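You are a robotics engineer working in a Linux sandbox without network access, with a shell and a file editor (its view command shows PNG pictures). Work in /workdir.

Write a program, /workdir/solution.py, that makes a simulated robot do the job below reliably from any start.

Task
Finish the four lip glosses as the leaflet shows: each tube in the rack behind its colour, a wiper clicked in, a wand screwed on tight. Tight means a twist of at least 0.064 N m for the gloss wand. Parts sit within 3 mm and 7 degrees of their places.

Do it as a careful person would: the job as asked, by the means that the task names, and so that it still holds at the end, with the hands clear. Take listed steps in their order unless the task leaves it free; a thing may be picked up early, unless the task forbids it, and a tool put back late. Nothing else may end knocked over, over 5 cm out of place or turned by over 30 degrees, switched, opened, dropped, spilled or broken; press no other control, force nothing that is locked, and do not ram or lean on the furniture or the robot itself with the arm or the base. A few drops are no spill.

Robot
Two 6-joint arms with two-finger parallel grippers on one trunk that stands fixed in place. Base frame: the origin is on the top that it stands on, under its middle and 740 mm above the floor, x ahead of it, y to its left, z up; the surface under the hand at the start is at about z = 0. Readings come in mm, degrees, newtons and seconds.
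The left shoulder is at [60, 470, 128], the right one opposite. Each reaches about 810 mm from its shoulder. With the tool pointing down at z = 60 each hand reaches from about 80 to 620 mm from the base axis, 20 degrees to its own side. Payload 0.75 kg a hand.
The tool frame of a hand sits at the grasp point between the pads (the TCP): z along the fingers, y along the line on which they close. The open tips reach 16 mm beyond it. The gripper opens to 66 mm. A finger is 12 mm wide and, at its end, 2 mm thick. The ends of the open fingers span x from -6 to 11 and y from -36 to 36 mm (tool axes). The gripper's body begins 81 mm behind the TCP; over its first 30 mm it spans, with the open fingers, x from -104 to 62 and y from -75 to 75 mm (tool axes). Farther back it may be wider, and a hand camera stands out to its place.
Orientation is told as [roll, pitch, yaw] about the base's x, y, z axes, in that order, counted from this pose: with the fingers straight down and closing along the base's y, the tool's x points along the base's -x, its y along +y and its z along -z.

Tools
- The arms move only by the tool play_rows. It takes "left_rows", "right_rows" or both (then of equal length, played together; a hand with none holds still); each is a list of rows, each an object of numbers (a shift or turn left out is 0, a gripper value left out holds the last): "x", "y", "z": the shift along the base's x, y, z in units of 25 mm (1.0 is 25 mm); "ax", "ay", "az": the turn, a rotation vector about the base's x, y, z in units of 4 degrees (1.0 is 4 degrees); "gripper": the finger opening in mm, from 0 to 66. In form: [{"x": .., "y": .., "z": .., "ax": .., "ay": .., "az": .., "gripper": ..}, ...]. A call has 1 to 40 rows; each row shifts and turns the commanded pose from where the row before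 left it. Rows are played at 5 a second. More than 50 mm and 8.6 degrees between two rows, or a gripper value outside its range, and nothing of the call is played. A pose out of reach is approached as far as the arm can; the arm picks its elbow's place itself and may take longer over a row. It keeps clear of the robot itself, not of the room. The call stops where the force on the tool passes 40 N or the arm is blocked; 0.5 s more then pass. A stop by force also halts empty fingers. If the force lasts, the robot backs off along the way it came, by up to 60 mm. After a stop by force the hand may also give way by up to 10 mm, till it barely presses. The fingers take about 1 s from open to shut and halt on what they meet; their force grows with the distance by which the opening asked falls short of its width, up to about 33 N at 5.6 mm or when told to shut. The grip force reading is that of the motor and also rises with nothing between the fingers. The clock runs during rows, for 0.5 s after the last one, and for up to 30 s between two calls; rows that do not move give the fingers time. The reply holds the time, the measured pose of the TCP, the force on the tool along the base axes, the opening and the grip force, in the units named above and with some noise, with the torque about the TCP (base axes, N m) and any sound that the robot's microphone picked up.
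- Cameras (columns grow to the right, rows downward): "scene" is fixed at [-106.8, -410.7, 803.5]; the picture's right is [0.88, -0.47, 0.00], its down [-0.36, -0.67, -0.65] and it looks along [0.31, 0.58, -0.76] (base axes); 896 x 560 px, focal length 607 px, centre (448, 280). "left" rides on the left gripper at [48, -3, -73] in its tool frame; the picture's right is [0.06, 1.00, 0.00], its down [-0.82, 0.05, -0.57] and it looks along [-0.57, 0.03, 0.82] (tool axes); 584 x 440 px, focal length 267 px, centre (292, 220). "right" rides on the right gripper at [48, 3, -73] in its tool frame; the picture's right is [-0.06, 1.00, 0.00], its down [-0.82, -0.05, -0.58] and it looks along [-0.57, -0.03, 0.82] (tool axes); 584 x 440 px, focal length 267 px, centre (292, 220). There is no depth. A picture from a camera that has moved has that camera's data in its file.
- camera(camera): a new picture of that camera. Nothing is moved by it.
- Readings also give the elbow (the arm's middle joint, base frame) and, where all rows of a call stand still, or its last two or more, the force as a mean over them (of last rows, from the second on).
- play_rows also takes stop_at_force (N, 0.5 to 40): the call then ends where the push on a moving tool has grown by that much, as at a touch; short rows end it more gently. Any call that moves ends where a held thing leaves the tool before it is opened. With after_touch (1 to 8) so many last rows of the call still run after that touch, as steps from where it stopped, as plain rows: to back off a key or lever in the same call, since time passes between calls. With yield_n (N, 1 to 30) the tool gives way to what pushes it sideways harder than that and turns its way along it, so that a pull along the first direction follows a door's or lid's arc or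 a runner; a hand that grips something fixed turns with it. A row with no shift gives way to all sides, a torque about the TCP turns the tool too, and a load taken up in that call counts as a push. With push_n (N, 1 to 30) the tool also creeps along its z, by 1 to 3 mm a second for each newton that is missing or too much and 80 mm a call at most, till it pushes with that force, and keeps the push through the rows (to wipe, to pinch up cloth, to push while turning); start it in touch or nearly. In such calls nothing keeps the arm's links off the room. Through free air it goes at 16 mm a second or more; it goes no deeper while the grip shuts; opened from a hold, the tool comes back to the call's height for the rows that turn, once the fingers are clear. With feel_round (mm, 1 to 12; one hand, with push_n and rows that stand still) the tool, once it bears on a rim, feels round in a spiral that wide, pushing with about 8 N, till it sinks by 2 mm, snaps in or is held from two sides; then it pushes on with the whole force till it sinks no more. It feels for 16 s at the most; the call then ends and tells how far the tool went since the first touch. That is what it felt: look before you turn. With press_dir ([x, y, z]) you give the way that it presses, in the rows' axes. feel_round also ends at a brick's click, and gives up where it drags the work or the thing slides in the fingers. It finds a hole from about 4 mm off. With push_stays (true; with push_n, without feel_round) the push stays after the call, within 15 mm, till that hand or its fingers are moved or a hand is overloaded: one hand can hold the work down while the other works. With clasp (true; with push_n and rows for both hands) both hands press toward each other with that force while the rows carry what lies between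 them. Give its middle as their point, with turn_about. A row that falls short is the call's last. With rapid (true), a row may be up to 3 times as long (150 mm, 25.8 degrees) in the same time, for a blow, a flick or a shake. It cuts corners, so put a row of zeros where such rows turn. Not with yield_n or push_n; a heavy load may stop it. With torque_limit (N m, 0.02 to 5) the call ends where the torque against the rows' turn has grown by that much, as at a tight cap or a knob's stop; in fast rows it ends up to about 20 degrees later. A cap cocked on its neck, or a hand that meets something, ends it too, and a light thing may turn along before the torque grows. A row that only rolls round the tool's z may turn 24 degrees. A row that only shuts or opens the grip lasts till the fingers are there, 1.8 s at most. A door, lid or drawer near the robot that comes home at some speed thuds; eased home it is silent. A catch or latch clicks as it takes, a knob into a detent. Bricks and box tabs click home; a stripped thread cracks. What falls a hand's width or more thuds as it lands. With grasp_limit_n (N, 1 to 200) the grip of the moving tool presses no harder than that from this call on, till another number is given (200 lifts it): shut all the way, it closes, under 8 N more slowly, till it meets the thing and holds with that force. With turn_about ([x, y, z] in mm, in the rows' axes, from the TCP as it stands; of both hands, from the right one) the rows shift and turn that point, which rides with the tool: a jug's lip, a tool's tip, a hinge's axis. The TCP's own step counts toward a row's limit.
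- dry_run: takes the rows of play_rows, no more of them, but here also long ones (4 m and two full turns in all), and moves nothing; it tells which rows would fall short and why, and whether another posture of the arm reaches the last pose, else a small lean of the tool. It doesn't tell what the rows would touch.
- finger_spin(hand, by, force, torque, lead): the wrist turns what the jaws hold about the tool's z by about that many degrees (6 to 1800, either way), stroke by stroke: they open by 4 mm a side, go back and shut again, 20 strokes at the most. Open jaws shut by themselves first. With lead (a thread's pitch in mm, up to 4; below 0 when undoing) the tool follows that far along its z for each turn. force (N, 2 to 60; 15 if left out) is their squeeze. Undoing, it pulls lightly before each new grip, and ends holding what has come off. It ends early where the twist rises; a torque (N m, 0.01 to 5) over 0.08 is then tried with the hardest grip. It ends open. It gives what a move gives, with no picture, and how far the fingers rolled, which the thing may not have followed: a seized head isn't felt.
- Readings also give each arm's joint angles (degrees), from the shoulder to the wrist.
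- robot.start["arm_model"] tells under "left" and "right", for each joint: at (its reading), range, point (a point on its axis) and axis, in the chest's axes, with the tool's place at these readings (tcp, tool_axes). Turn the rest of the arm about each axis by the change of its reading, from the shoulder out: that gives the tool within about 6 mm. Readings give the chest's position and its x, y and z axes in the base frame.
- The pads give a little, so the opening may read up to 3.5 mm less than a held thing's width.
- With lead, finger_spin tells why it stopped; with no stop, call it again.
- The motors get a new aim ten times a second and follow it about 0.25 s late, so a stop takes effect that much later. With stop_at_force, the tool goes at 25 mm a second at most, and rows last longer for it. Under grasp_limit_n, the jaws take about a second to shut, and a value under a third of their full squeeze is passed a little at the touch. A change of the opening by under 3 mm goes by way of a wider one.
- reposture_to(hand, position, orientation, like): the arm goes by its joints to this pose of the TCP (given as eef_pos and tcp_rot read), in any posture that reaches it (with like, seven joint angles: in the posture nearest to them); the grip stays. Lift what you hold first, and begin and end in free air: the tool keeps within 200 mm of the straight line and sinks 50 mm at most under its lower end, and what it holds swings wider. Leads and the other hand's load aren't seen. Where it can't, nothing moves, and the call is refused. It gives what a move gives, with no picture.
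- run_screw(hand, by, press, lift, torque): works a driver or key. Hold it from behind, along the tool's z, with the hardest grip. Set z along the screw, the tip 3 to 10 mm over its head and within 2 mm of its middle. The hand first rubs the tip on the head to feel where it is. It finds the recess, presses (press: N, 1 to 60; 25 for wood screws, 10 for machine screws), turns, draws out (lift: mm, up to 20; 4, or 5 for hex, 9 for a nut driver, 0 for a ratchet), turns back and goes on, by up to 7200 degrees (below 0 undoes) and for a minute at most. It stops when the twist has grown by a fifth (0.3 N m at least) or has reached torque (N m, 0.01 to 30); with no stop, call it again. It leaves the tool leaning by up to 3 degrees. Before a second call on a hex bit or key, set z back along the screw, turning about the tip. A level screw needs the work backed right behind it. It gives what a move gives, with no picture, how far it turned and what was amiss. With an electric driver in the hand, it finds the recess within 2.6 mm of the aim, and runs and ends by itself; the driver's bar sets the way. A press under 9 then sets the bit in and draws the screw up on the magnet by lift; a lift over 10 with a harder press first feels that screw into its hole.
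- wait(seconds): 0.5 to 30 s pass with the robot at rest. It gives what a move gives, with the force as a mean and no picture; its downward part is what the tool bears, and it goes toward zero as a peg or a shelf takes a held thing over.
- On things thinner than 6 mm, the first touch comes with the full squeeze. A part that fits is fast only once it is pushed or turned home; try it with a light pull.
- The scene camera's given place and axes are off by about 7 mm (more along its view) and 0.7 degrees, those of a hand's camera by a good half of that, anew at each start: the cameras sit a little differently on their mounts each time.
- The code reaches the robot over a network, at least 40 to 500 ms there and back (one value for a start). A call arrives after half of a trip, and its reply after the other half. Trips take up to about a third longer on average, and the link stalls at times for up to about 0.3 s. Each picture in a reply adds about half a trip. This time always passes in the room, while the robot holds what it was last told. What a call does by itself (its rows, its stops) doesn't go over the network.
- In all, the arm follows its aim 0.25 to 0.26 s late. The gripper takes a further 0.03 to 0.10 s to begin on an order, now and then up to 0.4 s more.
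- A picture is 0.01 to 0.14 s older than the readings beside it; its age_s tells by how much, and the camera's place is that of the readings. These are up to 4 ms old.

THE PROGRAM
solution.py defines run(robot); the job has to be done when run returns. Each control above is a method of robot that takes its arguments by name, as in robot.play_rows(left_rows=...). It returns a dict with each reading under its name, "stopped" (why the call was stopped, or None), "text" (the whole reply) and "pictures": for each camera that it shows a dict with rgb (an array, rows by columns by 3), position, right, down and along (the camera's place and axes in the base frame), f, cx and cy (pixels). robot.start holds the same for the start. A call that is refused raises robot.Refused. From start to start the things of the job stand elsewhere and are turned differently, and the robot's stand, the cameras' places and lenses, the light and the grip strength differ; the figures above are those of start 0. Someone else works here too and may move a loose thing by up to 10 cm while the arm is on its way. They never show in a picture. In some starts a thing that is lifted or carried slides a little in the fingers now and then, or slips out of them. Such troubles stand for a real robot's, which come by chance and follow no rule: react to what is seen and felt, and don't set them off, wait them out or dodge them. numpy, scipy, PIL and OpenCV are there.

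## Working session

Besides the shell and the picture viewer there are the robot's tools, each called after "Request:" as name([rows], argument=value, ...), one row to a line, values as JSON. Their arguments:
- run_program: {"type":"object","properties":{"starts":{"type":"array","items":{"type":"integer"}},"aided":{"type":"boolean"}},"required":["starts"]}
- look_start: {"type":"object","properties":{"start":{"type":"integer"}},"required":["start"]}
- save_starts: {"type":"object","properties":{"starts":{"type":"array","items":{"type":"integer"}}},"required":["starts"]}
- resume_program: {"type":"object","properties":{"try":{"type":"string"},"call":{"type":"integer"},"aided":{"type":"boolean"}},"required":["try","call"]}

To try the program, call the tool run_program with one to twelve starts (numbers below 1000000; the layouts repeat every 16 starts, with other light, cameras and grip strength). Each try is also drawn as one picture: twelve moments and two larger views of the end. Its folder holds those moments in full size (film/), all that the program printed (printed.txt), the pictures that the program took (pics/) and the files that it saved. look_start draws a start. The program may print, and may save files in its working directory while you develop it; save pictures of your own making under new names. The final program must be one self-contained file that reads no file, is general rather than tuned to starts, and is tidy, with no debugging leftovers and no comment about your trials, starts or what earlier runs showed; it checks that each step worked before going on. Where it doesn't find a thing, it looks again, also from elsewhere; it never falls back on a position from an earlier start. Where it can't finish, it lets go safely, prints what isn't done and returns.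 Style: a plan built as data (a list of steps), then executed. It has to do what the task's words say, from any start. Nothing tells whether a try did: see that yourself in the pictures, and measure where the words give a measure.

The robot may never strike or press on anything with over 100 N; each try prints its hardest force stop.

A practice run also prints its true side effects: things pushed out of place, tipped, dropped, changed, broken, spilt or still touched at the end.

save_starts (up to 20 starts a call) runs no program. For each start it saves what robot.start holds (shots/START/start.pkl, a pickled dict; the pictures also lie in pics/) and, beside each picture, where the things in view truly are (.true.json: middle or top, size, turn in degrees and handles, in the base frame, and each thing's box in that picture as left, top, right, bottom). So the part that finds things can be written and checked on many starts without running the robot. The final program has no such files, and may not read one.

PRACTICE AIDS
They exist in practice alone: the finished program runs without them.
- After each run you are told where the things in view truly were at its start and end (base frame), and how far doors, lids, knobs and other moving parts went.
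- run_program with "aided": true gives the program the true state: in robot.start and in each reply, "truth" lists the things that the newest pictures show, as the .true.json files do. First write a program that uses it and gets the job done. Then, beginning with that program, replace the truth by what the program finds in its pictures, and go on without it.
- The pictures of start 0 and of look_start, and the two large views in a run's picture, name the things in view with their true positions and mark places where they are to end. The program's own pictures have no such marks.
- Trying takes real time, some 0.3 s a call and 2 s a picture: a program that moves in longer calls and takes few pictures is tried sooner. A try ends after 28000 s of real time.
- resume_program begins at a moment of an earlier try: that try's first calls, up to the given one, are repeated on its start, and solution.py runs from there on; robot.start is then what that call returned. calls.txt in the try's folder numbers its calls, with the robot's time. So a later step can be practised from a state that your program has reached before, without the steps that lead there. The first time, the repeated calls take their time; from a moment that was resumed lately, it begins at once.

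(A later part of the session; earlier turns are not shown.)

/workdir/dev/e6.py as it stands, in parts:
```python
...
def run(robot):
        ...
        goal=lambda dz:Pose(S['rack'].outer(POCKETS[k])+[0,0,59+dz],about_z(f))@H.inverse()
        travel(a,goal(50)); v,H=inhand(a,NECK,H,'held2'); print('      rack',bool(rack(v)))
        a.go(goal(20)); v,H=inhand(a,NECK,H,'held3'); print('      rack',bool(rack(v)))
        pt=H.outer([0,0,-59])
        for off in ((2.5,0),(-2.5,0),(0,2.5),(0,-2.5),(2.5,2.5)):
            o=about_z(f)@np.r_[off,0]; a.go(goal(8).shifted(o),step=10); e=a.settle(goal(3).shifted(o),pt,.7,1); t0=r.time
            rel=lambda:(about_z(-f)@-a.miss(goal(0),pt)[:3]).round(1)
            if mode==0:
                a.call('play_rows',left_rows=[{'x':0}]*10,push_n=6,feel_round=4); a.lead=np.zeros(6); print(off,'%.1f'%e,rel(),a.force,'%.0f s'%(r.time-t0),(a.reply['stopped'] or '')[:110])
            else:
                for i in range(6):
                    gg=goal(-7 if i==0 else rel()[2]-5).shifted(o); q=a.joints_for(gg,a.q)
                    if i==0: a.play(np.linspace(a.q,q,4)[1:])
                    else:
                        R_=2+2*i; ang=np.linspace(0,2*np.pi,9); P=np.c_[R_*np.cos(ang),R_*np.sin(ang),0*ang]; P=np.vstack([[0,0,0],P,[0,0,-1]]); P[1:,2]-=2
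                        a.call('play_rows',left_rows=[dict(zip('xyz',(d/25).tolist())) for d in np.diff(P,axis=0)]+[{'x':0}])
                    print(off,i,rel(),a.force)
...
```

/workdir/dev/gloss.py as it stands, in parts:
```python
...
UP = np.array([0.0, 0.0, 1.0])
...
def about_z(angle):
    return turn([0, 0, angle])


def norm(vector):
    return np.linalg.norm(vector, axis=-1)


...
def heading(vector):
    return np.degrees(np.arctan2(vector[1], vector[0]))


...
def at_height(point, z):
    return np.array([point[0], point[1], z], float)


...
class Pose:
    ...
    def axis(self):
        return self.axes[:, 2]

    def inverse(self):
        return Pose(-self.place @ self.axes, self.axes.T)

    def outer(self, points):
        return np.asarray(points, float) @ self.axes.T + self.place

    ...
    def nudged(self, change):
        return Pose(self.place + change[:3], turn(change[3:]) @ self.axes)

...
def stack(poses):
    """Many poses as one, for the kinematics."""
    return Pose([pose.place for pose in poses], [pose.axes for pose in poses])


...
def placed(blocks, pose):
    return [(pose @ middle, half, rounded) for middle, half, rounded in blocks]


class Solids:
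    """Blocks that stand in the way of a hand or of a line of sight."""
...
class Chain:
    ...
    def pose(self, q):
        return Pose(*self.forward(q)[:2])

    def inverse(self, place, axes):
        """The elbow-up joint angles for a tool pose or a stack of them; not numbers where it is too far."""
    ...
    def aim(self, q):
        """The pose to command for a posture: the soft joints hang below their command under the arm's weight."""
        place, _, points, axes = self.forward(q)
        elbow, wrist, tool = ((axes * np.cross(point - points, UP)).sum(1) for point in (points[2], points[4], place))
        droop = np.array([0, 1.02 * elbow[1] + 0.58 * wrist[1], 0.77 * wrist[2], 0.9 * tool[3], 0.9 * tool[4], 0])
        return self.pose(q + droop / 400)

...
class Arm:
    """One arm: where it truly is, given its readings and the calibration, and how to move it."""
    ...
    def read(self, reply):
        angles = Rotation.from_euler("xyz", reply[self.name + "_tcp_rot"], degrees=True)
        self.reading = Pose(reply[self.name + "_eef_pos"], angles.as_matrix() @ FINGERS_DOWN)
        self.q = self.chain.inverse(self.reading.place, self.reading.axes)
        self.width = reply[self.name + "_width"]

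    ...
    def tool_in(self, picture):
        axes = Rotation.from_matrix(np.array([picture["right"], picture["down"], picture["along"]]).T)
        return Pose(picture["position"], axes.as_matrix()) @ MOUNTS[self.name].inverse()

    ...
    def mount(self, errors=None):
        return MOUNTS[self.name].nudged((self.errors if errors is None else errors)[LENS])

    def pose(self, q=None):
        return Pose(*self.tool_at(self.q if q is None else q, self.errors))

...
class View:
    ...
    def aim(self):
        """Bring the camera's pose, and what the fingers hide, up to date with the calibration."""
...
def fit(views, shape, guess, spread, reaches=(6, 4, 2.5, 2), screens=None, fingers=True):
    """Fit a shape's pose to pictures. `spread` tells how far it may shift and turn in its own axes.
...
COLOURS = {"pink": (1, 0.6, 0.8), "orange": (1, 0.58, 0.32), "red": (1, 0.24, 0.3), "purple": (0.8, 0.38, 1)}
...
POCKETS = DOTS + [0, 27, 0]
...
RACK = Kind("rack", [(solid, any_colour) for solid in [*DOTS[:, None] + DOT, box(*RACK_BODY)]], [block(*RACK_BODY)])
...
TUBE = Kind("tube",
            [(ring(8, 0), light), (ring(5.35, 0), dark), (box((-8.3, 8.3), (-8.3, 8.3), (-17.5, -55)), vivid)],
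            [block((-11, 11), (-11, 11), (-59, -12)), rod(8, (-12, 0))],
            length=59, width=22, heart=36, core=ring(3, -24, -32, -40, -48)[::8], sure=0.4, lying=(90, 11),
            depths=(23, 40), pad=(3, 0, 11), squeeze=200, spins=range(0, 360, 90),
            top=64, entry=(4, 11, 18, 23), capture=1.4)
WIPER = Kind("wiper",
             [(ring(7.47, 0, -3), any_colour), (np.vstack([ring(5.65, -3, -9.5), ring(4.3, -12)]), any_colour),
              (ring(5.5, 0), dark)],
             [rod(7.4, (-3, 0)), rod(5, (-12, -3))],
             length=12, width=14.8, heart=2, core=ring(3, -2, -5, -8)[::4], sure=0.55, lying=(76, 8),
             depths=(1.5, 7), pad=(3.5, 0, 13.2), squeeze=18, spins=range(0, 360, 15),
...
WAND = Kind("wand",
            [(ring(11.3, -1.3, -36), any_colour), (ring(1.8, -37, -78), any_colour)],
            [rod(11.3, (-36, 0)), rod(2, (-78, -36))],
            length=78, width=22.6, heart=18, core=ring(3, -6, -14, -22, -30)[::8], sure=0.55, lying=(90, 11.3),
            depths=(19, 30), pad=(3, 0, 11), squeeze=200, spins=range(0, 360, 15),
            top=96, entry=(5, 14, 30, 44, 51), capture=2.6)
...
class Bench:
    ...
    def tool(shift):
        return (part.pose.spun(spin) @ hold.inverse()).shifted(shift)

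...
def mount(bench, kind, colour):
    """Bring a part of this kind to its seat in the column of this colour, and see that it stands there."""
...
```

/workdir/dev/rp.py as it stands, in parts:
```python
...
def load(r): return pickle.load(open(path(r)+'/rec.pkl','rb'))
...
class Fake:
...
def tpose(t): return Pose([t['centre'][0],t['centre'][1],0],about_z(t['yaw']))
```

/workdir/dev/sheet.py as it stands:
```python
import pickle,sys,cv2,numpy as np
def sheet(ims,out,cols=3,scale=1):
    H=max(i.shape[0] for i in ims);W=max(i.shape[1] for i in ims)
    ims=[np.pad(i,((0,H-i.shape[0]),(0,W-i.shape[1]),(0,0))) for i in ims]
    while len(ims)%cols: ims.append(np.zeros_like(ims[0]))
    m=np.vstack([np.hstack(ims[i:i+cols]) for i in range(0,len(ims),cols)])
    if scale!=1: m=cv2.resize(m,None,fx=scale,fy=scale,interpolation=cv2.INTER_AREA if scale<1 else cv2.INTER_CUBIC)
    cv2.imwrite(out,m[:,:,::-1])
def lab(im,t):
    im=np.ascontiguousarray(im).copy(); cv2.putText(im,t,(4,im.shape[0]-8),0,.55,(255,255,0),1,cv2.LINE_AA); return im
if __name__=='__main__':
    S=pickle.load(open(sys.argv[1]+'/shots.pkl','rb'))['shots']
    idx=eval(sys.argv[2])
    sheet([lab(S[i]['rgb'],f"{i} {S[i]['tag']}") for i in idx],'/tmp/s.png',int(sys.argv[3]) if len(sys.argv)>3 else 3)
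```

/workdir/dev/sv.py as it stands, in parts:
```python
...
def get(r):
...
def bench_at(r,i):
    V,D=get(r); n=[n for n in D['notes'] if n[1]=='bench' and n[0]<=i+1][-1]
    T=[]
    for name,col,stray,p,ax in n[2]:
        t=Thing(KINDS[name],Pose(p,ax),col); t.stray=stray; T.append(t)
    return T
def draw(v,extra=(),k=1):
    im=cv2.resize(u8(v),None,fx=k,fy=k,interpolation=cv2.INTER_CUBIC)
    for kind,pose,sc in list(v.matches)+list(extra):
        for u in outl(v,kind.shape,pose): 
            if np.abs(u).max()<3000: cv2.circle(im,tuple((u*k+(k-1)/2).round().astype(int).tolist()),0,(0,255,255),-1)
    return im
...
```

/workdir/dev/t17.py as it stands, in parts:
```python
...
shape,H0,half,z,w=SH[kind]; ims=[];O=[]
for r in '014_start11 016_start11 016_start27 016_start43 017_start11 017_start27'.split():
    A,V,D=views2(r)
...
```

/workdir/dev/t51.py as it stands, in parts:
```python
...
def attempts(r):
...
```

```bash
cd /workdir; for r in 017_start11 017_start27; do echo == $r; sed -n 4,42p runs/$r/printed.txt | cut -c1-170; done; cd dev; python - <<'EOF'
from rp import *
D=load('017_start11')
for n,k,d in D['log']:
    if 'feel_round' in k: print(d['text'][-420:].replace('\n',' | ')); 
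EOF
```

```text
== 017_start11
      rack False
(2.5, 0) 0.4 [ -0.5   0.7 -20.3] [-1.3  3.2  1.1] 8 s stopped in row 10 (left hand): it sank and bears again, or is held from two sides; the commanded pose is now t
      ([253.0, -12.0, 61.0], -118.0, 1, [31.0, 90.0]) ([273.0, 6.0, 14.0], 63.0)
(-2.5, 0) 3.6 [ -2.5   0.5 -20.7] [-6.4 12.8 10.5] 19 s 
      ([252.0, -11.0, 48.0], -117.0, 1, [18.0, 78.0]) ([272.0, 8.0, 14.0], 63.0)
(0, 2.5) 0.8 [ -6.5   2.9 -20.8] [-1.2  8.1  8.2] 20 s 
      ([247.0, -5.0, 49.0], -115.0, 1, [19.0, 79.0]) ([267.0, 13.0, 14.0], 62.0)
(0, -2.5) 1.0 [ 1.9 -7.6  1.5] [-1.   8.9  8. ] 18 s 
      ([245.0, -22.0, 61.0], -117.0, 0, [31.0, 90.0]) ([267.0, 13.0, 14.0], 62.0)
(2.5, 2.5) 1.3 [ 5.4 -2.   1.5] [-1.2  6.2  9.3] 18 s 
      ([249.0, -20.0, 59.0], -118.0, 1, [29.0, 89.0]) ([267.0, 13.0, 14.0], 62.0)
settle 0.7864598307463831
([254.0, -15.0, 56.0], -116.0, 1, [27.0, 86.0])
([253.0, -16.0, 57.0], -114.0, 0, [27.0, 86.0]) ([267.0, 13.0, 14.0], 62.0, 0, [0.0, 27.0])
neck - pocket [-0.74 -2.45 59.  ]
([245.0, 289.0, 107.0], 86.0, 0, [101.0, 113.0])
settle 0.9210968707318349
settle 3.6089848124184787
lower -8 snap
([253.0, -17.0, 84.0], 23.0, 0, [78.0, 90.0])
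([252.0, -16.0, 84.0], 23.0, 0, [78.0, 90.0])
([254.0, -21.0, 84.0], 23.0, 2, [78.0, 90.0])
([253.0, -19.0, 84.0], 22.0, 0, [78.0, 90.0]) ([267.0, 13.0, 14.0], 62.0, 0, [0.0, 27.0])
([275.0, -164.0, 105.0], 90.0, 0, [66.0, 145.0])
settle 0.9134473401839595
([252.0, -18.0, 80.0], 157.0, 0, [41.0, 119.0]) ([267.0, 13.0, 14.0], 62.0, 0, [0.0, 27.0])
mode 0 sense 1.0 [66.01 28.26 71.65  2.43 80.25 -0.75]
grip 200     q6 -149.8 tip [254.2 -19.7  99.9] w 21.4 T -0.06 Fz 0 cap 157.0 0 119.0 tube -114.0 rack [267.0, 13.0] 62.0  
roll         q6    0.5 tip [255.3 -20.8 101.3] w 21.4 T -0.05 Fz 0 cap 7.0 1 120.0 tube 96.0 rack [267.0, 13.0] 62.0  
roll         q6  150.4 tip [256.4 -19.8 104.7] w 21.4 T -0.04 Fz -0 cap -143.0 1 123.0 tube -54.0 rack [267.0, 13.0] 62.0  
grip 200     q6 -150.0 tip [254.6 -17.8 104.7] w 21.7 T -0.08 Fz -0 cap -144.0 2 119.0 tube -56.0 rack [267.0, 13.0] 62.0  
roll         q6   -0.0 tip [253.9 -18.7 105.7] w 21.7 T -0.05 Fz 0 cap 66.0 2 120.0 tube 154.0 rack [267.0, 13.0] 62.0  
roll         q6  150.0 tip [254.3 -18.7 106.6] w 21.6 T -0.08 Fz -1 cap -84.0 2 121.0 tube 4.0 rack [267.0, 13.0] 62.0  
grip 200     q6 -149.8 tip [254.4 -18.6  99.8] w 21.4 T 0.07 Fz 2 cap -85.0 1 119.0 tube 4.0 rack [267.0, 13.0] 62.0  
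roll         q6  -65.2 tip [253.9 -18.9 100.1] w 21.4 T -0.09 Fz 1 cap -169.0 1 119.0 tube -80.0 rack [267.0, 13.0] 62.0  
-63.7 -0.06 | -62.2 -0.06 271/62 | -60.8 -0.09 | -58.9 -0.08 272/62 | -57.4 -0.10 | -55.9 -0.10 271/62 | -54.4 -0.08 | -52.7 -0.04 271/62 | -51.2 -0.08 | -50.0 -0.11 272/
-14.5 0.07 | -15.2 0.05 271/62 | -16.5 0.09 | -17.4 0.06 271/62 | -18.2 0.08 | -19.5 0.05 271/62 | -20.3 0.08 | -21.5 0.08 271/62 | -22.4 0.08 | -23.2 0.11 271/62 | -24.5
real 717 cpu 21 robot 488 calls 320
== 017_start27
      rack False
(2.5, 0) 0 [ 3.9 -1.6  1.2] [ 2.9 -7.6  8.4]
(2.5, 0) 1 [ 5.4 -2.6  1. ] [ 2.7 -6.2 11.5]
(2.5, 0) 2 [ 6.  -2.8  1. ] [ 3. -5. 13.]
(2.5, 0) 3 [ 7.6 -3.   0.9] [ 4.1 -4.8 13.5]
(2.5, 0) 4 [11.4 -3.1  0.9] [ 5.  -6.4 13.8]
(2.5, 0) 5 [14.1 -3.3  0.9] [ 4.1 -6.8 14.9]
      ([261.0, -19.0, 56.0], -117.0, 1, [27.0, 86.0]) ([273.0, 5.0, 14.0], 63.0)
(-2.5, 0) 0 [-0.7  0.5 -3.4] [ 1.7 -2.5  1.9]
(-2.5, 0) 1 [ -1.8   1.1 -13.3] [ 3.7 -9.9  0.5]
      ([250.0, -9.0, 62.0], -117.0, 3, [32.0, 92.0]) ([272.0, 7.0, 14.0], 62.0)
(0, 2.5) 0 [3.2 1.4 1. ] [ 2.5 -4.8 12. ]
(0, 2.5) 1 [ 4.7 -0.   0.8] [ 2.6 -4.2 13.1]
(0, 2.5) 2 [ 6.1 -1.9  0.7] [ 3.6 -6.2 13.1]
(0, 2.5) 3 [ 6.1 -2.   0.7] [ 3.3 -6.4 15.8]
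(0, 2.5) 4 [ 9.3 -2.4  0.9] [ 4.2 -7.5 15.6]
(0, 2.5) 5 [11.3 -2.3  0.5] [ 2.8 -5.4 17.9]
      ([259.0, -13.0, 57.0], -117.0, 1, [27.0, 86.0]) ([272.0, 7.0, 14.0], 62.0)
(0, -2.5) 0 [ 1.  -4.   0.9] [ 1.  -4.9 10.8]
(0, -2.5) 1 [ 1.1 -4.6  0.9] [ 0.  -1.3 13.7]
(0, -2.5) 2 [ 4.1 -7.4  0.6] [ 2.6 -6.6 13.9]
(0, -2.5) 3 [ 6.8 -8.9  0.8] [ 1.8 -7.5 15.3]
(0, -2.5) 4 [ 8.8 -9.2  0.5] [ 3.2 -8.9 16.6]
(0, -2.5) 5 [ 11.4 -10.2   0.5] [ 3.8 -8.8 17.7]
      ([256.0, -20.0, 57.0], -117.0, 1, [27.0, 86.0]) ([272.0, 7.0, 14.0], 62.0)
(2.5, 2.5) 0 [2.7 3.  0.7] [ 2.3 -5.4 10.4]
(2.5, 2.5) 1 [4.9 1.2 0.6] [ 2.  -5.2 11.6]
(2.5, 2.5) 2 [6.  0.4 0.6] [ 3.3 -7.6 12.3]
(2.5, 2.5) 3 [ 7.7 -0.8  0.5] [ 3.8 -7.8 14.5]
(2.5, 2.5) 4 [ 9.3 -2.3  0.5] [ 4.  -9.5 15. ]
(2.5, 2.5) 5 [ 9.7 -2.4  0.4] [ 3.8 -9.  17. ]
      ([259.0, -14.0, 56.0], -118.0, 0, [27.0, 86.0]) ([272.0, 7.0, 14.0], 62.0)
settle 0.9930525133769526
([252.0, -12.0, 35.0], -117.0, 0, [5.0, 64.0])
([252.0, -12.0, 35.0], -118.0, 0, [5.0, 64.0]) ([272.0, 7.0, 14.0], 62.0, 0, [0.0, 27.0])
neck - pocket [-0.93  1.63 37.  ]
([247.0, 288.0, 107.0], 93.0, 0, [101.0, 113.0])
settle 0.991988194910069
settle 0.9204213497141946
.3, 0.0, 108.0, 2.2, 102.3, 13.7] | right_elbow: [-36.1, -494.4, 415.7] | left joints allow a turn about the tool's z of: [210.0, -130.0] | the left tool went since the first touch: [-2.1, 2.3, -22.2] | chest position: [-0.0, -0.1, 128.0] | chest axes: [[1.0, 0.0, 0.0], [0.0, 1.0, 0.0], [0.0, 0.0, 1.0]] | stopped in row 10 (left hand): it sank and bears again, or is held from two sides; the commanded pose is now the measured one
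0.11, 0.27] | right_ft_torque: [0.0, 0.03, -0.03] | right_width: 65.9 | right_finger_force: 0.0 | right_joint angles: [13.7, -30.3, 0.0, 108.1, 2.2, 102.2, 13.7] | right_elbow: [-36.1, -494.4, 415.7] | left joints allow a turn about the tool's z of: [210.0, -130.0] | the left tool went since the first touch: [-1.7, 2.4, -0.1] | chest position: [-0.0, -0.1, 128.0] | chest axes: [[1.0, 0.0, 0.0001], [0.0, 1.0, 0.0], [-0.0001, 0.0, 1.0]]
 0.09, 0.08] | right_ft_torque: [0.0, 0.02, -0.03] | right_width: 65.9 | right_finger_force: 0.0 | right_joint angles: [13.7, -30.3, 0.0, 108.1, 2.2, 102.2, 13.7] | right_elbow: [-36.1, -494.4, 415.7] | left joints allow a turn about the tool's z of: [210.0, -130.0] | the left tool went since the first touch: [-3.5, 5.3, 0.0] | chest position: [-0.0, -0.1, 128.0] | chest axes: [[1.0, 0.0, 0.0001], [0.0, 1.0, 0.0], [-0.0001, 0.0, 1.0]]
0.01, 0.05] | right_ft_torque: [0.0, 0.01, -0.02] | right_width: 65.9 | right_finger_force: 0.1 | right_joint angles: [13.7, -30.3, 0.0, 108.1, 2.2, 102.2, 13.7] | right_elbow: [-36.1, -494.4, 415.7] | left joints allow a turn about the tool's z of: [210.0, -130.0] | the left tool went since the first touch: [-2.2, -0.6, 0.0] | chest position: [-0.0, -0.1, 128.0] | chest axes: [[1.0, 0.0, 0.0001], [0.0, 1.0, 0.0], [-0.0001, 0.0, 1.0]]
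01, 0.02] | right_ft_torque: [0.01, -0.02, -0.01] | right_width: 65.9 | right_finger_force: 0.0 | right_joint angles: [13.7, -30.3, 0.0, 108.1, 2.2, 102.2, 13.7] | right_elbow: [-36.1, -494.4, 415.7] | left joints allow a turn about the tool's z of: [210.0, -130.0] | the left tool went since the first touch: [-0.8, -1.1, 0.0] | chest position: [-0.0, -0.1, 128.0] | chest axes: [[1.0, 0.0, 0.0001], [0.0, 1.0, 0.0], [-0.0001, 0.0, 1.0]]
.05, -0.03] | right_ft_torque: [-0.02, 0.0, 0.01] | right_width: 65.9 | right_finger_force: 0.2 | right_joint angles: [13.7, -30.3, 0.0, 108.1, 2.2, 102.2, 13.6] | right_elbow: [-36.1, -494.4, 415.7] | left joints allow a turn about the tool's z of: [210.0, -130.0] | the left tool went since the first touch: [-0.9, 0.8, -0.1] | chest position: [-0.0, -0.1, 128.0] | chest axes: [[1.0, 0.0, 0.0001], [0.0, 1.0, 0.0], [-0.0001, 0.0, 1.0]]
```

```bash
cd /workdir/dev; export OMP_NUM_THREADS=1; cat > t52.py <<'EOF'
from sv import *
from t51 import attempts
import re
def rack_at(r,vi):
    T=bench_at(r,vi); return [t for t in T if t.kind is RACK][0].pose
ims=[]
for k,col,n in (('48','pink',0),('48','orange',0),('48','orange',7),('53','red',0),('62','pink',0),('49','red',1)):
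    r='019_start'+k; V,D=get(r); a=[a for a in attempts(r) if a['kind']=='tube' and a['col']==col and a['n']==n][0]; v=V[a['vi']]
    scr=Solids(placed(TUBE.blocks,a['load'])); p,s=fit([v],RACK.shape,rack_at(r,v.i),[3,3,1.5,.3,.3,1.5],(8,5,3,2),scr)
    c=a['load'].outer([0,0,-29.5]); t=min((t for t in a['truth'] if 'gloss tube' in t['name']),key=lambda t:norm(c-t['centre']))
    print(k,col,n,'rack',p.place,p.axis,'%.2f'%s,'seat',a['seat'],'load err',c-t['centre'],(v.tool.inverse()@a['load']).place)
    ims.append(draw(v,[(RACK,p,0)],1)[:330,60:524])
cv2.imwrite('/tmp/s.png',np.vstack([np.hstack(ims[:3]),np.hstack(ims[3:6])])[...,::-1])
EOF
python t52.py
```

```text
48 pink 0 rack [302.74 128.29  -3.27] [-0.  0.  1.] 0.75 seat [271.1 200.4  60.4] load err [-5.14 -0.86  0.56] [  3.15   0.5  -11.61]
48 orange 0 rack [301.52 129.23  -1.3 ] [-0.  0.  1.] 0.85 seat [295.9 156.2  62.7] load err [-5.8  -0.99  2.07] [  6.09   0.24 -13.96]
48 orange 7 rack [300.96 130.23   0.  ] [ 0. -0.  1.] 0.81 seat [295.6 157.   64.1] load err [-4.9  -2.22 -0.47] [  4.64   0.16 -12.58]
53 red 0 rack [211.5  -13.67  -2.23] [-0.  0.  1.] 0.89 seat [238.7 -14.   61.9] load err [-4.51  0.61 -1.77] [  2.69  -0.18 -11.6 ]
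62 pink 0 rack [267.27 -25.32  -1.16] [-0. -0.  1.] 0.86 seat [329.  -73.9  62.8] load err [ 0.13 -2.44 -3.45] [-5.56  0.29 -7.94]
49 red 1 rack [200.4   54.85  -1.45] [-0.01  0.    1.  ] 0.89 seat [218.9  74.9  62.7] load err [ 1.44 -0.68 -1.72] [  2.31  -0.06 -10.65]
```

View /tmp/s.png

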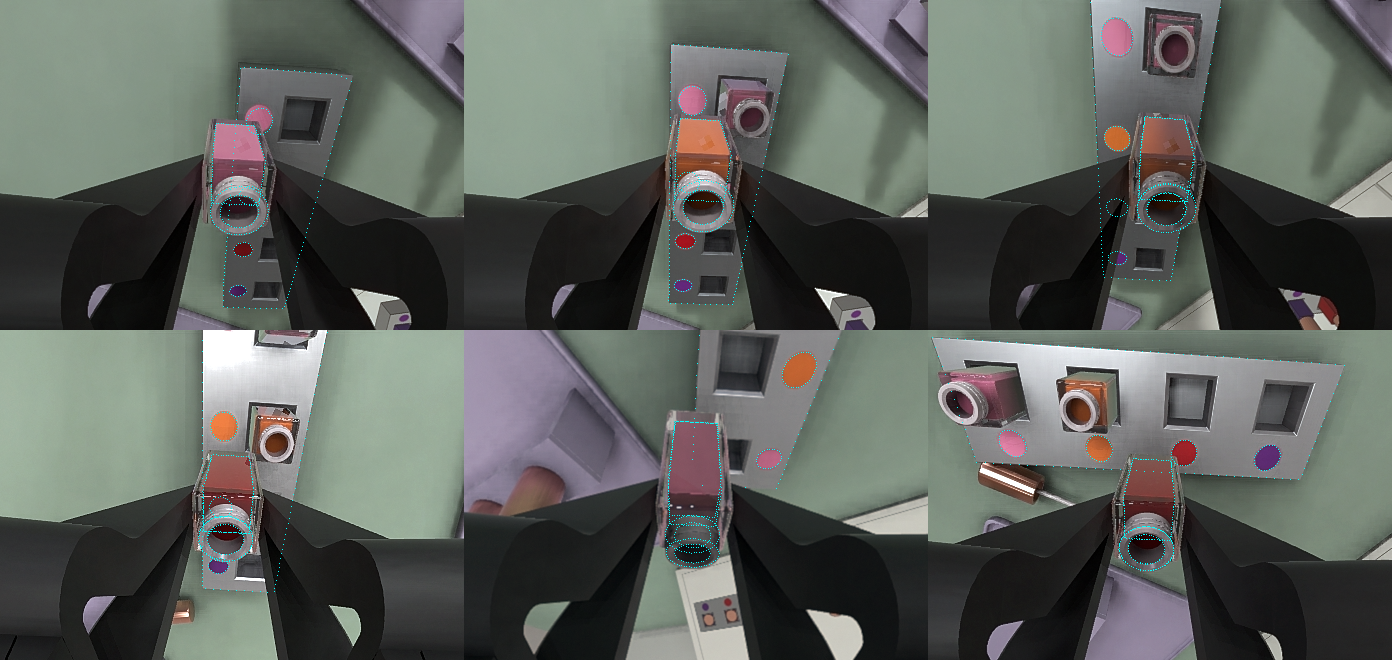

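```bash
cd /workdir/dev; export OMP_NUM_THREADS=1; cat > t53.py <<'EOF'
from t51 import *
rows=[]
for k in '48 49 51 52 53 54 55 58 59 60 61 62'.split():
    r='019_start'+k; D=load(r); F=Fake(D); A={h:Arm(F,h) for h in('left','right')}; E={n[0]-1:n[4] for n in D['notes'] if n[1]=='view'}
    for a in attempts(r):
        K={'tube':TUBE,'wiper':WIPER,'wand':WAND}[a['kind']]; arm=A[a['h']]; arm.errors=E[a['vi']]
        c=a['load'].outer([0,0,-K.length/2]); t=min((t for t in a['truth'] if K.name in t['name'] and 'tray' not in t['name']),key=lambda t:norm(c-t['centre']))
        rk=[t for t in a['truth'] if 'rack' in t['name']]
        if not rk: continue
        ts=tpose(rk[0]).outer(POCKETS[list(COLOURS).index(a['col'])])
        if K is not TUBE:
            tt=[t for t in a['truth'] if a['col']+' gloss tube' in t['name']]
            if not tt: continue
            ts=np.array(tt[0]['centre'],float)
        R=about_z(heading(np.array(a['pic']['along']))); rel=((a['seat']-at_height(ts,K.top))-(c-t['centre']))@R
        q=arm.chain.inverse(*(lambda p:(p.place-arm.picture_bias,p.axes))(arm.tool_in(a['pic']))); tool=arm.pose(q); H=tool.inverse()@a['load']; eye=(tool@arm.mount()).place
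        tips=[]
        for n,kk,d in D['log'][a['vi']+1:a['end']]:
            arm.read(d); tips.append(((arm.pose()@H).outer([0,0,-K.length])-a['seat']+UP*(K.length-K.entry[-1]+1))@R)
        tips=np.array(tips); j=max(i for i in range(len(tips)) if tips[i,2]>1.4 or i==0) if a['ok'] else None
        mouth=at_height(a['seat'],K.top-K.length+K.entry[-1]); ray=(mouth-eye)@R; tipray=(a['load'].outer([0,0,-K.length])-eye)@R
        rows.append(dict(k=k,kind=a['kind'],col=a['col'],n=a['n'],ok=a['ok'],rel=rel,tips=tips,slope=ray[:2]/-ray[2],tipslope=tipray[:2]/-tipray[2],off=a['off']@R,tilt=np.degrees(a['load'].axis@R)[:2],tt=t['tilt'],sc=a['score']))
pickle.dump(rows,open('/tmp/rows.pkl','wb'))
for kind in('tube','wiper','wand'):
    X=[r for r in rows if r['kind']==kind]; rel=np.array([r['rel'] for r in X]); sl=np.array([r['slope'] for r in X]); f=np.array([r['n']==0 for r in X])
    print(kind,len(X),'first: mean',rel[f].mean(0),'sd',rel[f].std(0),'slope',sl.mean(0),'after ray fix sd',(rel[f,:2]+sl[f]*rel[f,2:]).std(0),'mean',(rel[f,:2]+sl[f]*rel[f,2:]).mean(0))
for r in [r for r in rows if r['kind']=='tube'][:46]: print(r['k'],r['col'][:2],r['n'],'OK' if r['ok'] else '--',r['rel'][:2].round(1),' '.join('%.1f,%.1f,%.0f'%tuple(t) for t in r['tips'] if -6<t[2]<7))
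EOF
python t53.py | sed -e 's/  */ /g'
```

```text
tube 123 first: mean [0.63 0.07 0.27] sd [1.26 0.73 1.2 ] slope [0.3 0.05] after ray fix sd [0.96 0.79] mean [0.74 0.03]
wiper 74 first: mean [-0.71 -0.11 0.82] sd [0.78 0.43 0.89] slope [ 0.23 -0.01] after ray fix sd [0.48 0.42] mean [-0.52 -0.1 ]
wand 64 first: mean [ 0.32 -0.12 -1.39] sd [0.9 0.55 1.24] slope [0.51 0.01] after ray fix sd [0.68 0.61] mean [-0.24 -0.1 ]
48 pi 0 -- [ 5. -0.2] -1.0,1.3,6 2.4,0.8,4 1.5,0.5,4 -0.1,-0.8,4 -0.1,-0.9,4 0.3,-0.8,4 0.4,-0.6,4 2.7,-1.1,4
48 pi 1 -- [3.7 0.2] -0.1,1.2,4 0.3,-0.7,3 1.4,0.1,3 1.4,0.1,3 -1.4,-0.1,3 -0.6,1.1,3 -0.8,1.0,3 -0.8,1.0,3 -0.7,0.8,3 -0.9,0.7,2
48 pi 2 -- [ 3.4 -0.1] 1.4,0.0,6 1.5,-1.7,3 3.3,-0.9,3 3.2,-0.4,3 0.5,1.0,3 0.3,1.0,3 1.9,0.5,3 2.5,0.3,3
48 pi 3 -- [ 4.7 -0.1] -1.0,-0.1,6 -2.3,1.5,3 -2.6,-1.0,3 -2.6,-0.8,3 -2.2,0.8,3 -2.0,0.8,3 -2.0,0.8,3 -1.7,0.7,3 -1.4,0.6,3 3.1,0.1,2
48 pi 4 -- [1.5 0.3] 3.8,1.8,2 4.2,1.5,2
48 pi 5 -- [1. 0.2] -0.7,-2.6,2 -1.4,-1.8,2 1.6,0.1,4 -1.5,-1.9,2 -2.5,-0.5,2 -0.7,-2.2,2 1.1,-2.5,4 -0.2,-0.9,2 -0.2,-1.1,-3 -0.1,-0.9,-3
48 pi 6 -- [ 1.7 -0.7] 2.3,-1.2,3 2.0,0.3,2 2.7,-0.8,2 3.2,-1.2,-1 6.4,-1.3,-1
48 pi 7 OK [ 1.7 -0. ] -3.7,0.8,2 -3.6,0.8,2 -2.1,-0.7,4 -1.3,2.0,3 -4.8,-0.2,2 -2.4,-0.6,3 -4.7,-1.0,2 -1.5,0.2,3 -2.7,0.2,3 -3.5,1.4,-2
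48 or 0 -- [ 3.8 -0.9] -0.0,0.0,6 -0.7,1.6,3 -0.6,-1.1,3 1.3,-0.2,3 -0.7,1.4,3 0.1,-1.3,2 -0.1,-0.2,2 1.5,0.1,2
48 or 1 -- [ 3. -0.7] -0.3,-0.2,3 -1.5,0.9,0
48 or 2 -- [ 2.6 -1. ] 0.7,0.7,7 2.1,0.1,2 0.9,-0.0,2 2.0,-0.4,1
48 or 3 -- [ 2.9 -1.2] -2.7,1.3,2 -1.1,0.5,1 -2.6,0.4,2 -1.5,-0.9,3 -0.6,-0.2,3 -0.9,0.3,3 -1.9,1.1,1
48 or 4 -- [ 3.1 -0.6] -1.1,1.7,1 -0.8,1.2,2 1.0,1.5,4 1.0,0.9,4 -0.9,1.7,2 1.1,1.2,4 0.4,0.4,4 -1.2,1.5,3 -1.0,0.8,3 -1.0,1.4,-1 -0.6,1.1,-1
48 or 5 -- [ 2.7 -1.3] 0.7,-1.6,3 0.3,-1.6,3 -1.8,-1.0,0
48 or 6 -- [ 2.2 -0.2] 3.1,-0.9,3 4.2,-1.0,0
48 or 7 OK [ 1.5 -0.7] -3.7,0.7,7 -3.0,0.3,3 -2.2,0.5,-3
48 re 0 -- [ 2.4 -0.1] -3.3,0.0,5 0.5,0.3,4 2.0,0.1,-0 3.3,0.0,-1
48 re 1 OK [ 1.8 -0.4] 0.9,0.2,4 -0.2,0.2,3 -0.5,0.4,-2
48 pu 0 -- [1.4 0.1] 0.2,-0.6,3 -0.3,-0.5,-3 -0.8,-0.6,-4
48 pu 1 -- [2.3 0. ] -1.2,-0.2,2 -1.5,-0.3,1 0.3,-1.0,1 -0.2,-0.3,1 -1.1,0.3,2 0.1,-0.8,2 2.7,1.6,-0 3.5,1.2,-2
48 pu 2 OK [ 1.9 -0.3] 0.4,-1.4,6 1.2,-1.5,2 1.6,1.1,2 0.9,-1.2,2 2.5,-0.0,2 -1.3,-0.4,2 4.3,1.1,6 1.5,1.2,3 1.5,1.0,3 -0.7,-1.0,-0
49 pi 0 -- [-0.7 1.9] -0.1,1.3,7 -0.3,-0.3,5 -0.1,1.3,3 0.3,1.0,3 0.8,-1.3,3 0.4,-0.3,2 -2.7,-0.3,-1 0.1,-0.6,-3
49 pi 1 -- [-0.8 1.5] 0.0,-0.1,4 -0.4,-0.7,2 -0.2,-0.1,2 0.6,-0.0,-3 -0.4,-0.5,-4
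49 pi 2 OK [-0.4 1.2] 1.5,-1.2,7 1.3,-0.0,5 2.1,0.7,4 2.0,0.7,3 1.0,-0.4,3 1.5,0.3,3 -1.5,0.2,-6
49 or 0 -- [0.8 0.9] 1.6,1.3,5 -0.4,0.3,3 -0.2,1.1,-2 -0.5,0.8,-2
49 or 1 -- [0.4 1.1] -0.8,0.8,3 -0.2,0.1,1 -0.8,0.4,1 -0.4,-0.1,2 1.7,0.2,3 0.4,-0.5,3 0.8,0.8,4 0.9,-0.8,0
49 or 2 -- [0.7 1.2] 3.6,1.2,5 1.4,1.3,4 2.4,0.4,4 2.8,0.0,0
49 or 3 OK [1.4 0.6] -0.6,-0.1,6 0.2,2.7,3 -1.7,0.2,3 -0.8,0.2,-1
49 re 0 -- [0.4 1.1] 0.5,1.0,6 -0.8,0.6,1 -0.5,1.6,2 -0.4,-1.6,3 0.9,1.4,3 -0.4,1.2,4 1.6,-0.1,4 -0.0,-0.3,4 0.1,-0.3,3 0.4,1.3,-2 0.6,0.9,-3
49 re 1 -- [0.3 1.7] -0.2,1.6,4 -0.3,-0.3,1 2.8,1.0,5 -0.1,0.7,1 0.4,-0.6,3 -0.3,0.4,3 -0.2,0.2,3 0.2,0.1,3 1.6,0.6,-2 -0.2,0.4,-4
49 re 2 -- [0.6 1.4] 2.0,0.0,3 1.9,0.8,-1 1.2,1.1,-2
49 re 3 -- [0.3 1.3] -0.7,1.8,6 -0.0,1.0,5 -2.8,-0.2,2 -1.4,0.6,3 0.7,0.9,-2 0.7,0.9,-2
49 re 4 -- [0.1 0.9] -0.2,1.5,6 -0.6,1.6,4 0.8,2.3,3 2.2,2.1,-1 2.1,1.8,-2
49 re 5 -- [0.5 0.9] 0.1,-1.4,1 -0.5,-1.1,2 0.6,0.0,3 2.2,-1.2,3 -0.2,-2.4,3 0.8,-2.3,4 1.6,-0.3,3 1.4,-0.5,3 -1.7,-1.2,3 1.9,-1.5,-1 1.2,-1.4,-2
49 re 6 -- [0.3 1.4] 4.3,1.0,3 3.7,0.6,3 4.6,0.7,-1 5.2,0.7,-1
49 re 7 OK [0.4 0.3] -2.0,1.0,3 -1.7,0.7,-5
49 pu 0 OK [0. 0.5] -1.5,0.6,6 1.2,0.6,4 1.2,0.5,4 0.4,-0.0,-3
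51 pi 0 -- [-0.9 0.8] -1.3,1.4,3 0.2,-0.3,5 1.2,-1.0,5 0.2,1.1,2 -0.2,1.2,1 0.5,-0.1,1 -0.5,1.1,1 -0.4,0.9,3 -0.1,0.6,3 1.8,-1.4,-3 1.1,-0.6,-3
51 pi 1 -- [-0.7 0.4] -1.1,1.6,3 0.1,0.5,2 1.7,-1.4,-1 1.7,-1.5,-3
51 pi 2 OK [-1.4 0.1] 1.5,-0.8,4 0.4,0.5,0 0.1,-0.9,2 2.0,1.0,3 2.9,-1.1,3 1.4,0.3,3 0.7,-0.8,-2
51 or 0 -- [-0.4 0.5] 1.3,0.4,3 0.8,-1.0,1
51 or 1 -- [0.2 0.9] 1.0,0.1,6 0.2,0.2,3 0.3,0.7,2 1.2,-0.0,3 1.4,-0.6,1
51 or 2 OK [0.1 0.4] 1.8,-1.1,6 2.0,-0.9,5 3.4,0.9,5 2.4,-0.8,4 2.1,0.3,3 0.6,0.3,-2
51 re 0 -- [0.5 0.7] 0.4,0.4,5 -0.7,0.8,4 2.0,-1.7,4 1.6,-1.4,4 -0.4,-0.0,3 0.5,-0.7,3 4.0,-2.5,-1 4.9,-2.7,-1
51 re 1 OK [-0. 0.9] 1.3,-0.3,7 0.1,0.1,6 0.7,-0.0,2 1.8,-0.9,3 2.1,-1.2,3 -0.7,1.2,3 3.0,-1.4,3 0.5,0.1,3 0.1,-0.6,-3
51 pu 0 OK [0.4 0.9] -0.3,-1.4,3 0.1,0.2,2 0.2,0.3,2 1.7,-0.4,4 1.4,-1.1,4 -0.0,-0.3,1 -0.3,0.4,2 1.1,-0.3,4 -0.5,-0.3,-4
```

```bash
cd /workdir/dev; export OMP_NUM_THREADS=1; cat > t54.py <<'EOF'
from rp import *
def history(r):
    """per arm: list of (call index, commanded joints per row, reading after, stopped, width)"""
    D=load(r); F=Fake(D); A={h:Arm(F,h) for h in('left','right')}; C={h:A[h].reading for h in A}; H={h:[] for h in A}
    for i,(n,k,d) in enumerate(D['log']):
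        if n!='play_rows': continue
        h='left' if 'left_rows' in k else 'right'; a=A[h]; q0=a.q; c=C[h]; P=[c]
        for row in k[h+'_rows']:
            c=c.nudged(np.array([row.get(x,0) for x in('x','y','z','ax','ay','az')])*[25,25,25,4,4,4]); P.append(c)
        a.read(d); S=stack(P); Q=a.chain.inverse(S.place,S.axes)
        C[h]=a.reading if d['stopped'] else c
        H[h].append(dict(i=i,Q=Q,q0=q0,q=a.q,stop=bool(d['stopped']),w=a.width,t=d['time_s'],f=np.array(d[h+'_contact_force'])))
    return A,H
def droop(a,q):
    p=a.chain.aim(q); return a.chain.inverse(p.place,p.axes)-q
if __name__=='__main__':
    r,h,lo,hi=sys.argv[1],sys.argv[2],int(sys.argv[3]),int(sys.argv[4]); A,H=history(r)
    for e in H[h]:
        if lo<=e['i']<=hi: print(e['i'],len(e['Q'])-1,'dc',' '.join('%5.2f'%x for x in e['Q'][-1]-e['Q'][0]),'| dq',' '.join('%5.2f'%x for x in e['q']-e['q0']),'| lag',' '.join('%5.2f'%x for x in e['Q'][-1]-e['q']-droop(A[h],e['q'])))
    print(e['q'])
EOF
python - <<'EOF'
from t51 import *
for a in attempts('019_start51'):
    if a['kind']=='tube': print(a['col'],a['n'],a['vi'],a['end'],end=' | ')
EOF
echo; python t54.py 019_start51 left 150 200
```

```text
pink 0 79 92 | pink 1 94 102 | pink 2 104 118 | orange 0 134 138 | orange 1 140 147 | orange 2 149 160 | red 0 183 193 | red 1 195 209 | purple 0 229 245 | 
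150 6 dc  3.85 -3.07 12.30 -0.32 -9.00  4.34 | dq  3.41 -0.58  9.29 -0.95 -8.24  2.45 | lag  1.30  4.86 -8.24 -7.37 12.67 -25.19
151 4 dc -0.13 -0.28  1.02  0.47 -1.17  0.54 | dq  0.03 -0.27  1.11  0.36 -1.39  0.40 | lag  1.15  4.85 -8.34 -7.26 12.90 -25.05
152 4 dc -0.03  1.05  0.41 -0.43 -0.46 -0.04 | dq -0.00 -0.05  0.18 -0.05 -0.21  0.01 | lag  1.13  5.95 -8.11 -7.64 12.65 -25.11
153 3 dc -0.02  0.20  0.13 -0.14 -0.18  0.00 | dq  0.02  0.05  0.09 -0.59 -0.13  0.05 | lag  1.08  6.10 -8.07 -7.18 12.60 -25.15
154 3 dc -0.00  0.19 -0.24  0.60  0.08  0.01 | dq  0.01  0.02 -0.00  0.45 -0.05  0.02 | lag  1.07  6.27 -8.30 -7.04 12.73 -25.15
155 3 dc -0.00  0.16  0.04 -0.35  0.04 -0.02 | dq -0.02  0.07  0.24 -0.12 -0.13  0.01 | lag  1.10  6.35 -8.51 -7.27 12.90 -25.18
156 4 dc -0.25  0.34  1.04  0.28 -1.10 -0.01 | dq  0.01  0.27  0.41  0.21 -0.34 -0.02 | lag  0.83  6.42 -7.88 -7.20 12.13 -25.17
157 4 dc  0.00  0.31  0.80 -0.15 -1.09  0.17 | dq  0.01  0.50  0.95  0.18 -1.33 -0.09 | lag  0.82  6.23 -8.03 -7.53 12.37 -24.92
158 4 dc -0.01  0.36  0.69  0.03 -1.02  0.36 | dq -0.00  0.55  0.15  0.01 -0.48  0.01 | lag  0.81  6.05 -7.49 -7.51 11.83 -24.56
159 4 dc  0.00  0.26  0.50 -0.00 -0.75  0.12 | dq -0.01  0.11  0.70 -0.06 -0.90 -0.07 | lag  0.82  6.20 -7.70 -7.46 11.99 -24.38
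160 2 dc  0.00  0.00  0.00  0.00  0.00  0.00 | dq -0.03  0.03 -0.06  0.14  0.06  0.03 | lag  0.85  6.17 -7.64 -7.60 11.92 -24.41
161 9 dc  0.07 -2.92 -11.93 -0.01 13.61 -2.53 | dq -0.00 -2.13 -9.48  0.01 12.33 -0.14 | lag  0.92  5.35 -10.07 -7.62 13.20 -26.81
162 3 dc -0.01  0.18  0.20  0.02 -0.04  0.08 | dq  0.03  0.01 -0.37 -0.02  0.13  0.02 | lag  0.89  5.52 -9.50 -7.59 13.02 -26.76
164 10 dc -20.96 -27.12 44.55  3.13 -14.68 10.37 | dq -20.24 -27.10 40.79  1.40 -12.55  8.44 | lag  0.17  5.01 -5.76 -5.86 10.89 -24.82
166 6 dc  0.64  4.13  6.42 -0.14 -9.54  1.48 | dq  0.10  2.90  7.13  0.04 -10.44  0.22 | lag  0.71  6.27 -6.51 -6.05 11.80 -23.56
168 5 dc -0.07  1.52  0.51 -0.13 -1.62  0.44 | dq  0.25  1.47  0.74 -0.32 -1.95  1.00 | lag  0.39  6.34 -6.74 -5.86 12.12 -24.11
169 5 dc -0.34  1.21  0.94 -0.02 -2.12 -0.66 | dq  0.01  1.44  0.84  0.18 -1.91 -0.47 | lag  0.05  6.13 -6.65 -6.06 11.91 -24.30
170 3 dc -0.16 -0.20 -0.17 -0.08 -0.09 -0.13 | dq  0.01  0.01  0.00  0.02 -0.29 -0.10 | lag -0.12  5.92 -6.83 -6.16 12.12 -24.34
171 3 dc -0.19  0.01  0.00 -0.01  0.16 -0.10 | dq -0.14  0.06  0.05 -0.01 -0.11 -0.14 | lag -0.17  5.88 -6.87 -6.17 12.39 -24.30
172 3 dc  0.07 -0.83 -0.00 -0.18  0.26  0.37 | dq -0.02 -0.01 -0.01 -0.31  0.63  0.02 | lag -0.07  5.06 -6.86 -6.04 12.01 -23.95
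173 3 dc -0.02 -0.15 -0.08  0.50 -0.38  0.12 | dq -0.05 -0.29  0.04  0.57 -0.56 -0.11 | lag -0.05  5.20 -6.98 -6.12 12.20 -23.72
174 3 dc  0.01  0.04  0.49 -0.44 -0.20  0.12 | dq -0.05 -0.07  0.36 -0.35 -0.03  0.22 | lag  0.01  5.31 -6.85 -6.22 12.03 -23.82
175 3 dc  0.02 -0.04 -0.18  0.38 -0.34 -0.35 | dq -0.05 -0.03  0.01  0.26 -0.18 -0.28 | lag  0.09  5.30 -7.05 -6.10 11.87 -23.89
176 3 dc  0.01 -0.01 -0.01  0.09 -0.19 -0.08 | dq -0.03  0.06 -0.01  0.06 -0.61 -0.05 | lag  0.12  5.22 -7.05 -6.07 12.29 -23.92
177 3 dc  0.00 -0.28  0.03  0.10  0.47 -0.11 | dq  0.03 -0.16 -0.00  0.25  0.90 -0.10 | lag  0.10  5.11 -7.01 -6.22 11.86 -23.92
178 2 dc  0.00  0.00  0.00  0.00  0.00  0.00 | dq -0.01 -0.09  0.10 -0.04 -0.37  0.01 | lag  0.11  5.19 -7.12 -6.17 12.24 -23.93
179 14 dc -0.01 -6.83 -12.37  0.24 18.42 -1.80 | dq -0.02 -7.07 -11.93  0.02 19.36  0.02 | lag  0.12  5.34 -7.49 -5.96 11.29 -25.76
180 9 dc  6.31 14.98 -22.15 -4.02  4.46 -24.70 | dq  4.16 16.25 -24.34 -0.17  7.80 -25.20 | lag  2.26  4.39 -5.29 -9.81  7.96 -25.26
182 8 dc  6.84 10.33 -9.95  0.47 -0.29  7.30 | dq  7.33  9.30 -7.76 -0.39 -2.50  6.97 | lag  1.77  5.57 -7.48 -8.94 10.18 -24.94
184 6 dc  3.13 -3.04 11.41  0.22 -8.51  4.82 | dq  3.24 -1.54 10.30 -0.23 -9.28  3.56 | lag  1.66  4.03 -6.39 -8.49 10.96 -23.68
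185 4 dc -0.13  1.03  0.48 -0.07 -0.64  0.15 | dq  0.02 -0.00  0.82 -0.28 -0.91 -0.00 | lag  1.50  5.07 -6.72 -8.29 11.23 -23.52
186 4 dc -0.05  0.27 -0.28  0.25 -0.14  0.10 | dq  0.03  0.22 -0.14 -0.01  0.37  0.33 | lag  1.43  5.12 -6.87 -8.03 10.72 -23.75
187 3 dc  0.03  0.03 -0.06 -0.04 -0.53 -0.39 | dq -0.02 -0.05  0.12  0.25 -0.96 -0.17 | lag  1.47  5.19 -7.05 -8.32 11.16 -23.96
188 3 dc -0.00  0.07  0.05 -0.18  0.41 -0.03 | dq  0.01  0.04 -0.04 -0.05  0.14  0.02 | lag  1.46  5.23 -6.95 -8.45 11.43 -24.02
189 3 dc -0.00  0.06  0.03 -0.13  0.23 -0.02 | dq  0.00  0.02 -0.00 -0.06  0.56  0.01 | lag  1.45  5.26 -6.91 -8.51 11.10 -24.05
190 3 dc  0.00 -0.16 -0.03 -0.10 -0.35  0.06 | dq -0.01  0.10 -0.18  0.05 -0.06 -0.12 | lag  1.46  5.00 -6.76 -8.66 10.81 -23.87
191 4 dc -0.28  0.54  0.97  0.03 -1.33  0.22 | dq -0.03  0.25  0.41  0.02 -1.55 -0.02 | lag  1.21  5.30 -6.20 -8.65 11.03 -23.63
192 4 dc -0.01  0.39  0.68 -0.00 -1.04  0.26 | dq  0.01 -0.16  0.33 -0.08 -0.57  0.04 | lag  1.19  5.85 -5.85 -8.57 10.56 -23.42
193 7 dc  0.05 -2.63 -4.78 -0.02  4.58 -0.72 | dq  0.02 -0.63 -3.26 -0.08  3.94 -0.01 | lag  1.22  3.85 -7.36 -8.51 11.20 -24.12
194 5 dc -3.42  3.14 -8.61 -0.12  7.66 -4.84 | dq -3.43  1.38 -8.15  0.09  8.11 -3.35 | lag  1.22  5.63 -7.82 -8.72 10.73 -25.62
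196 6 dc  3.83 -2.79 11.47  0.28 -8.50  5.19 | dq  3.38 -1.00  9.84 -0.10 -8.53  3.51 | lag  1.68  3.81 -6.20 -8.34 10.75 -23.94
197 4 dc -0.07 -0.18  0.89  0.03 -1.23  0.33 | dq  0.07 -0.46  1.26 -0.12 -1.74  0.13 | lag  1.53  4.08 -6.57 -8.19 11.27 -23.73
198 5 dc -0.04  1.43 -0.22  0.21 -0.02 -0.04 | dq -0.00  0.16 -0.03  0.08  0.28 -0.03 | lag  1.49  5.35 -6.76 -8.06 10.96 -23.75
199 3 dc -0.04  0.32 -0.05 -0.03 -0.29  0.10 | dq -0.00  0.43 -0.01 -0.05 -0.29  0.02 | lag  1.46  5.24 -6.80 -8.04 10.96 -23.66
200 3 dc -0.01 -0.15 -0.94 -0.05  0.37  0.04 | dq -0.00  0.12 -0.38  0.05  0.13 -0.02 | lag  1.45  4.98 -7.35 -8.14 11.20 -23.60
[ 10.07 -31.83 108.33  -0.56 105.2    8.82]
```

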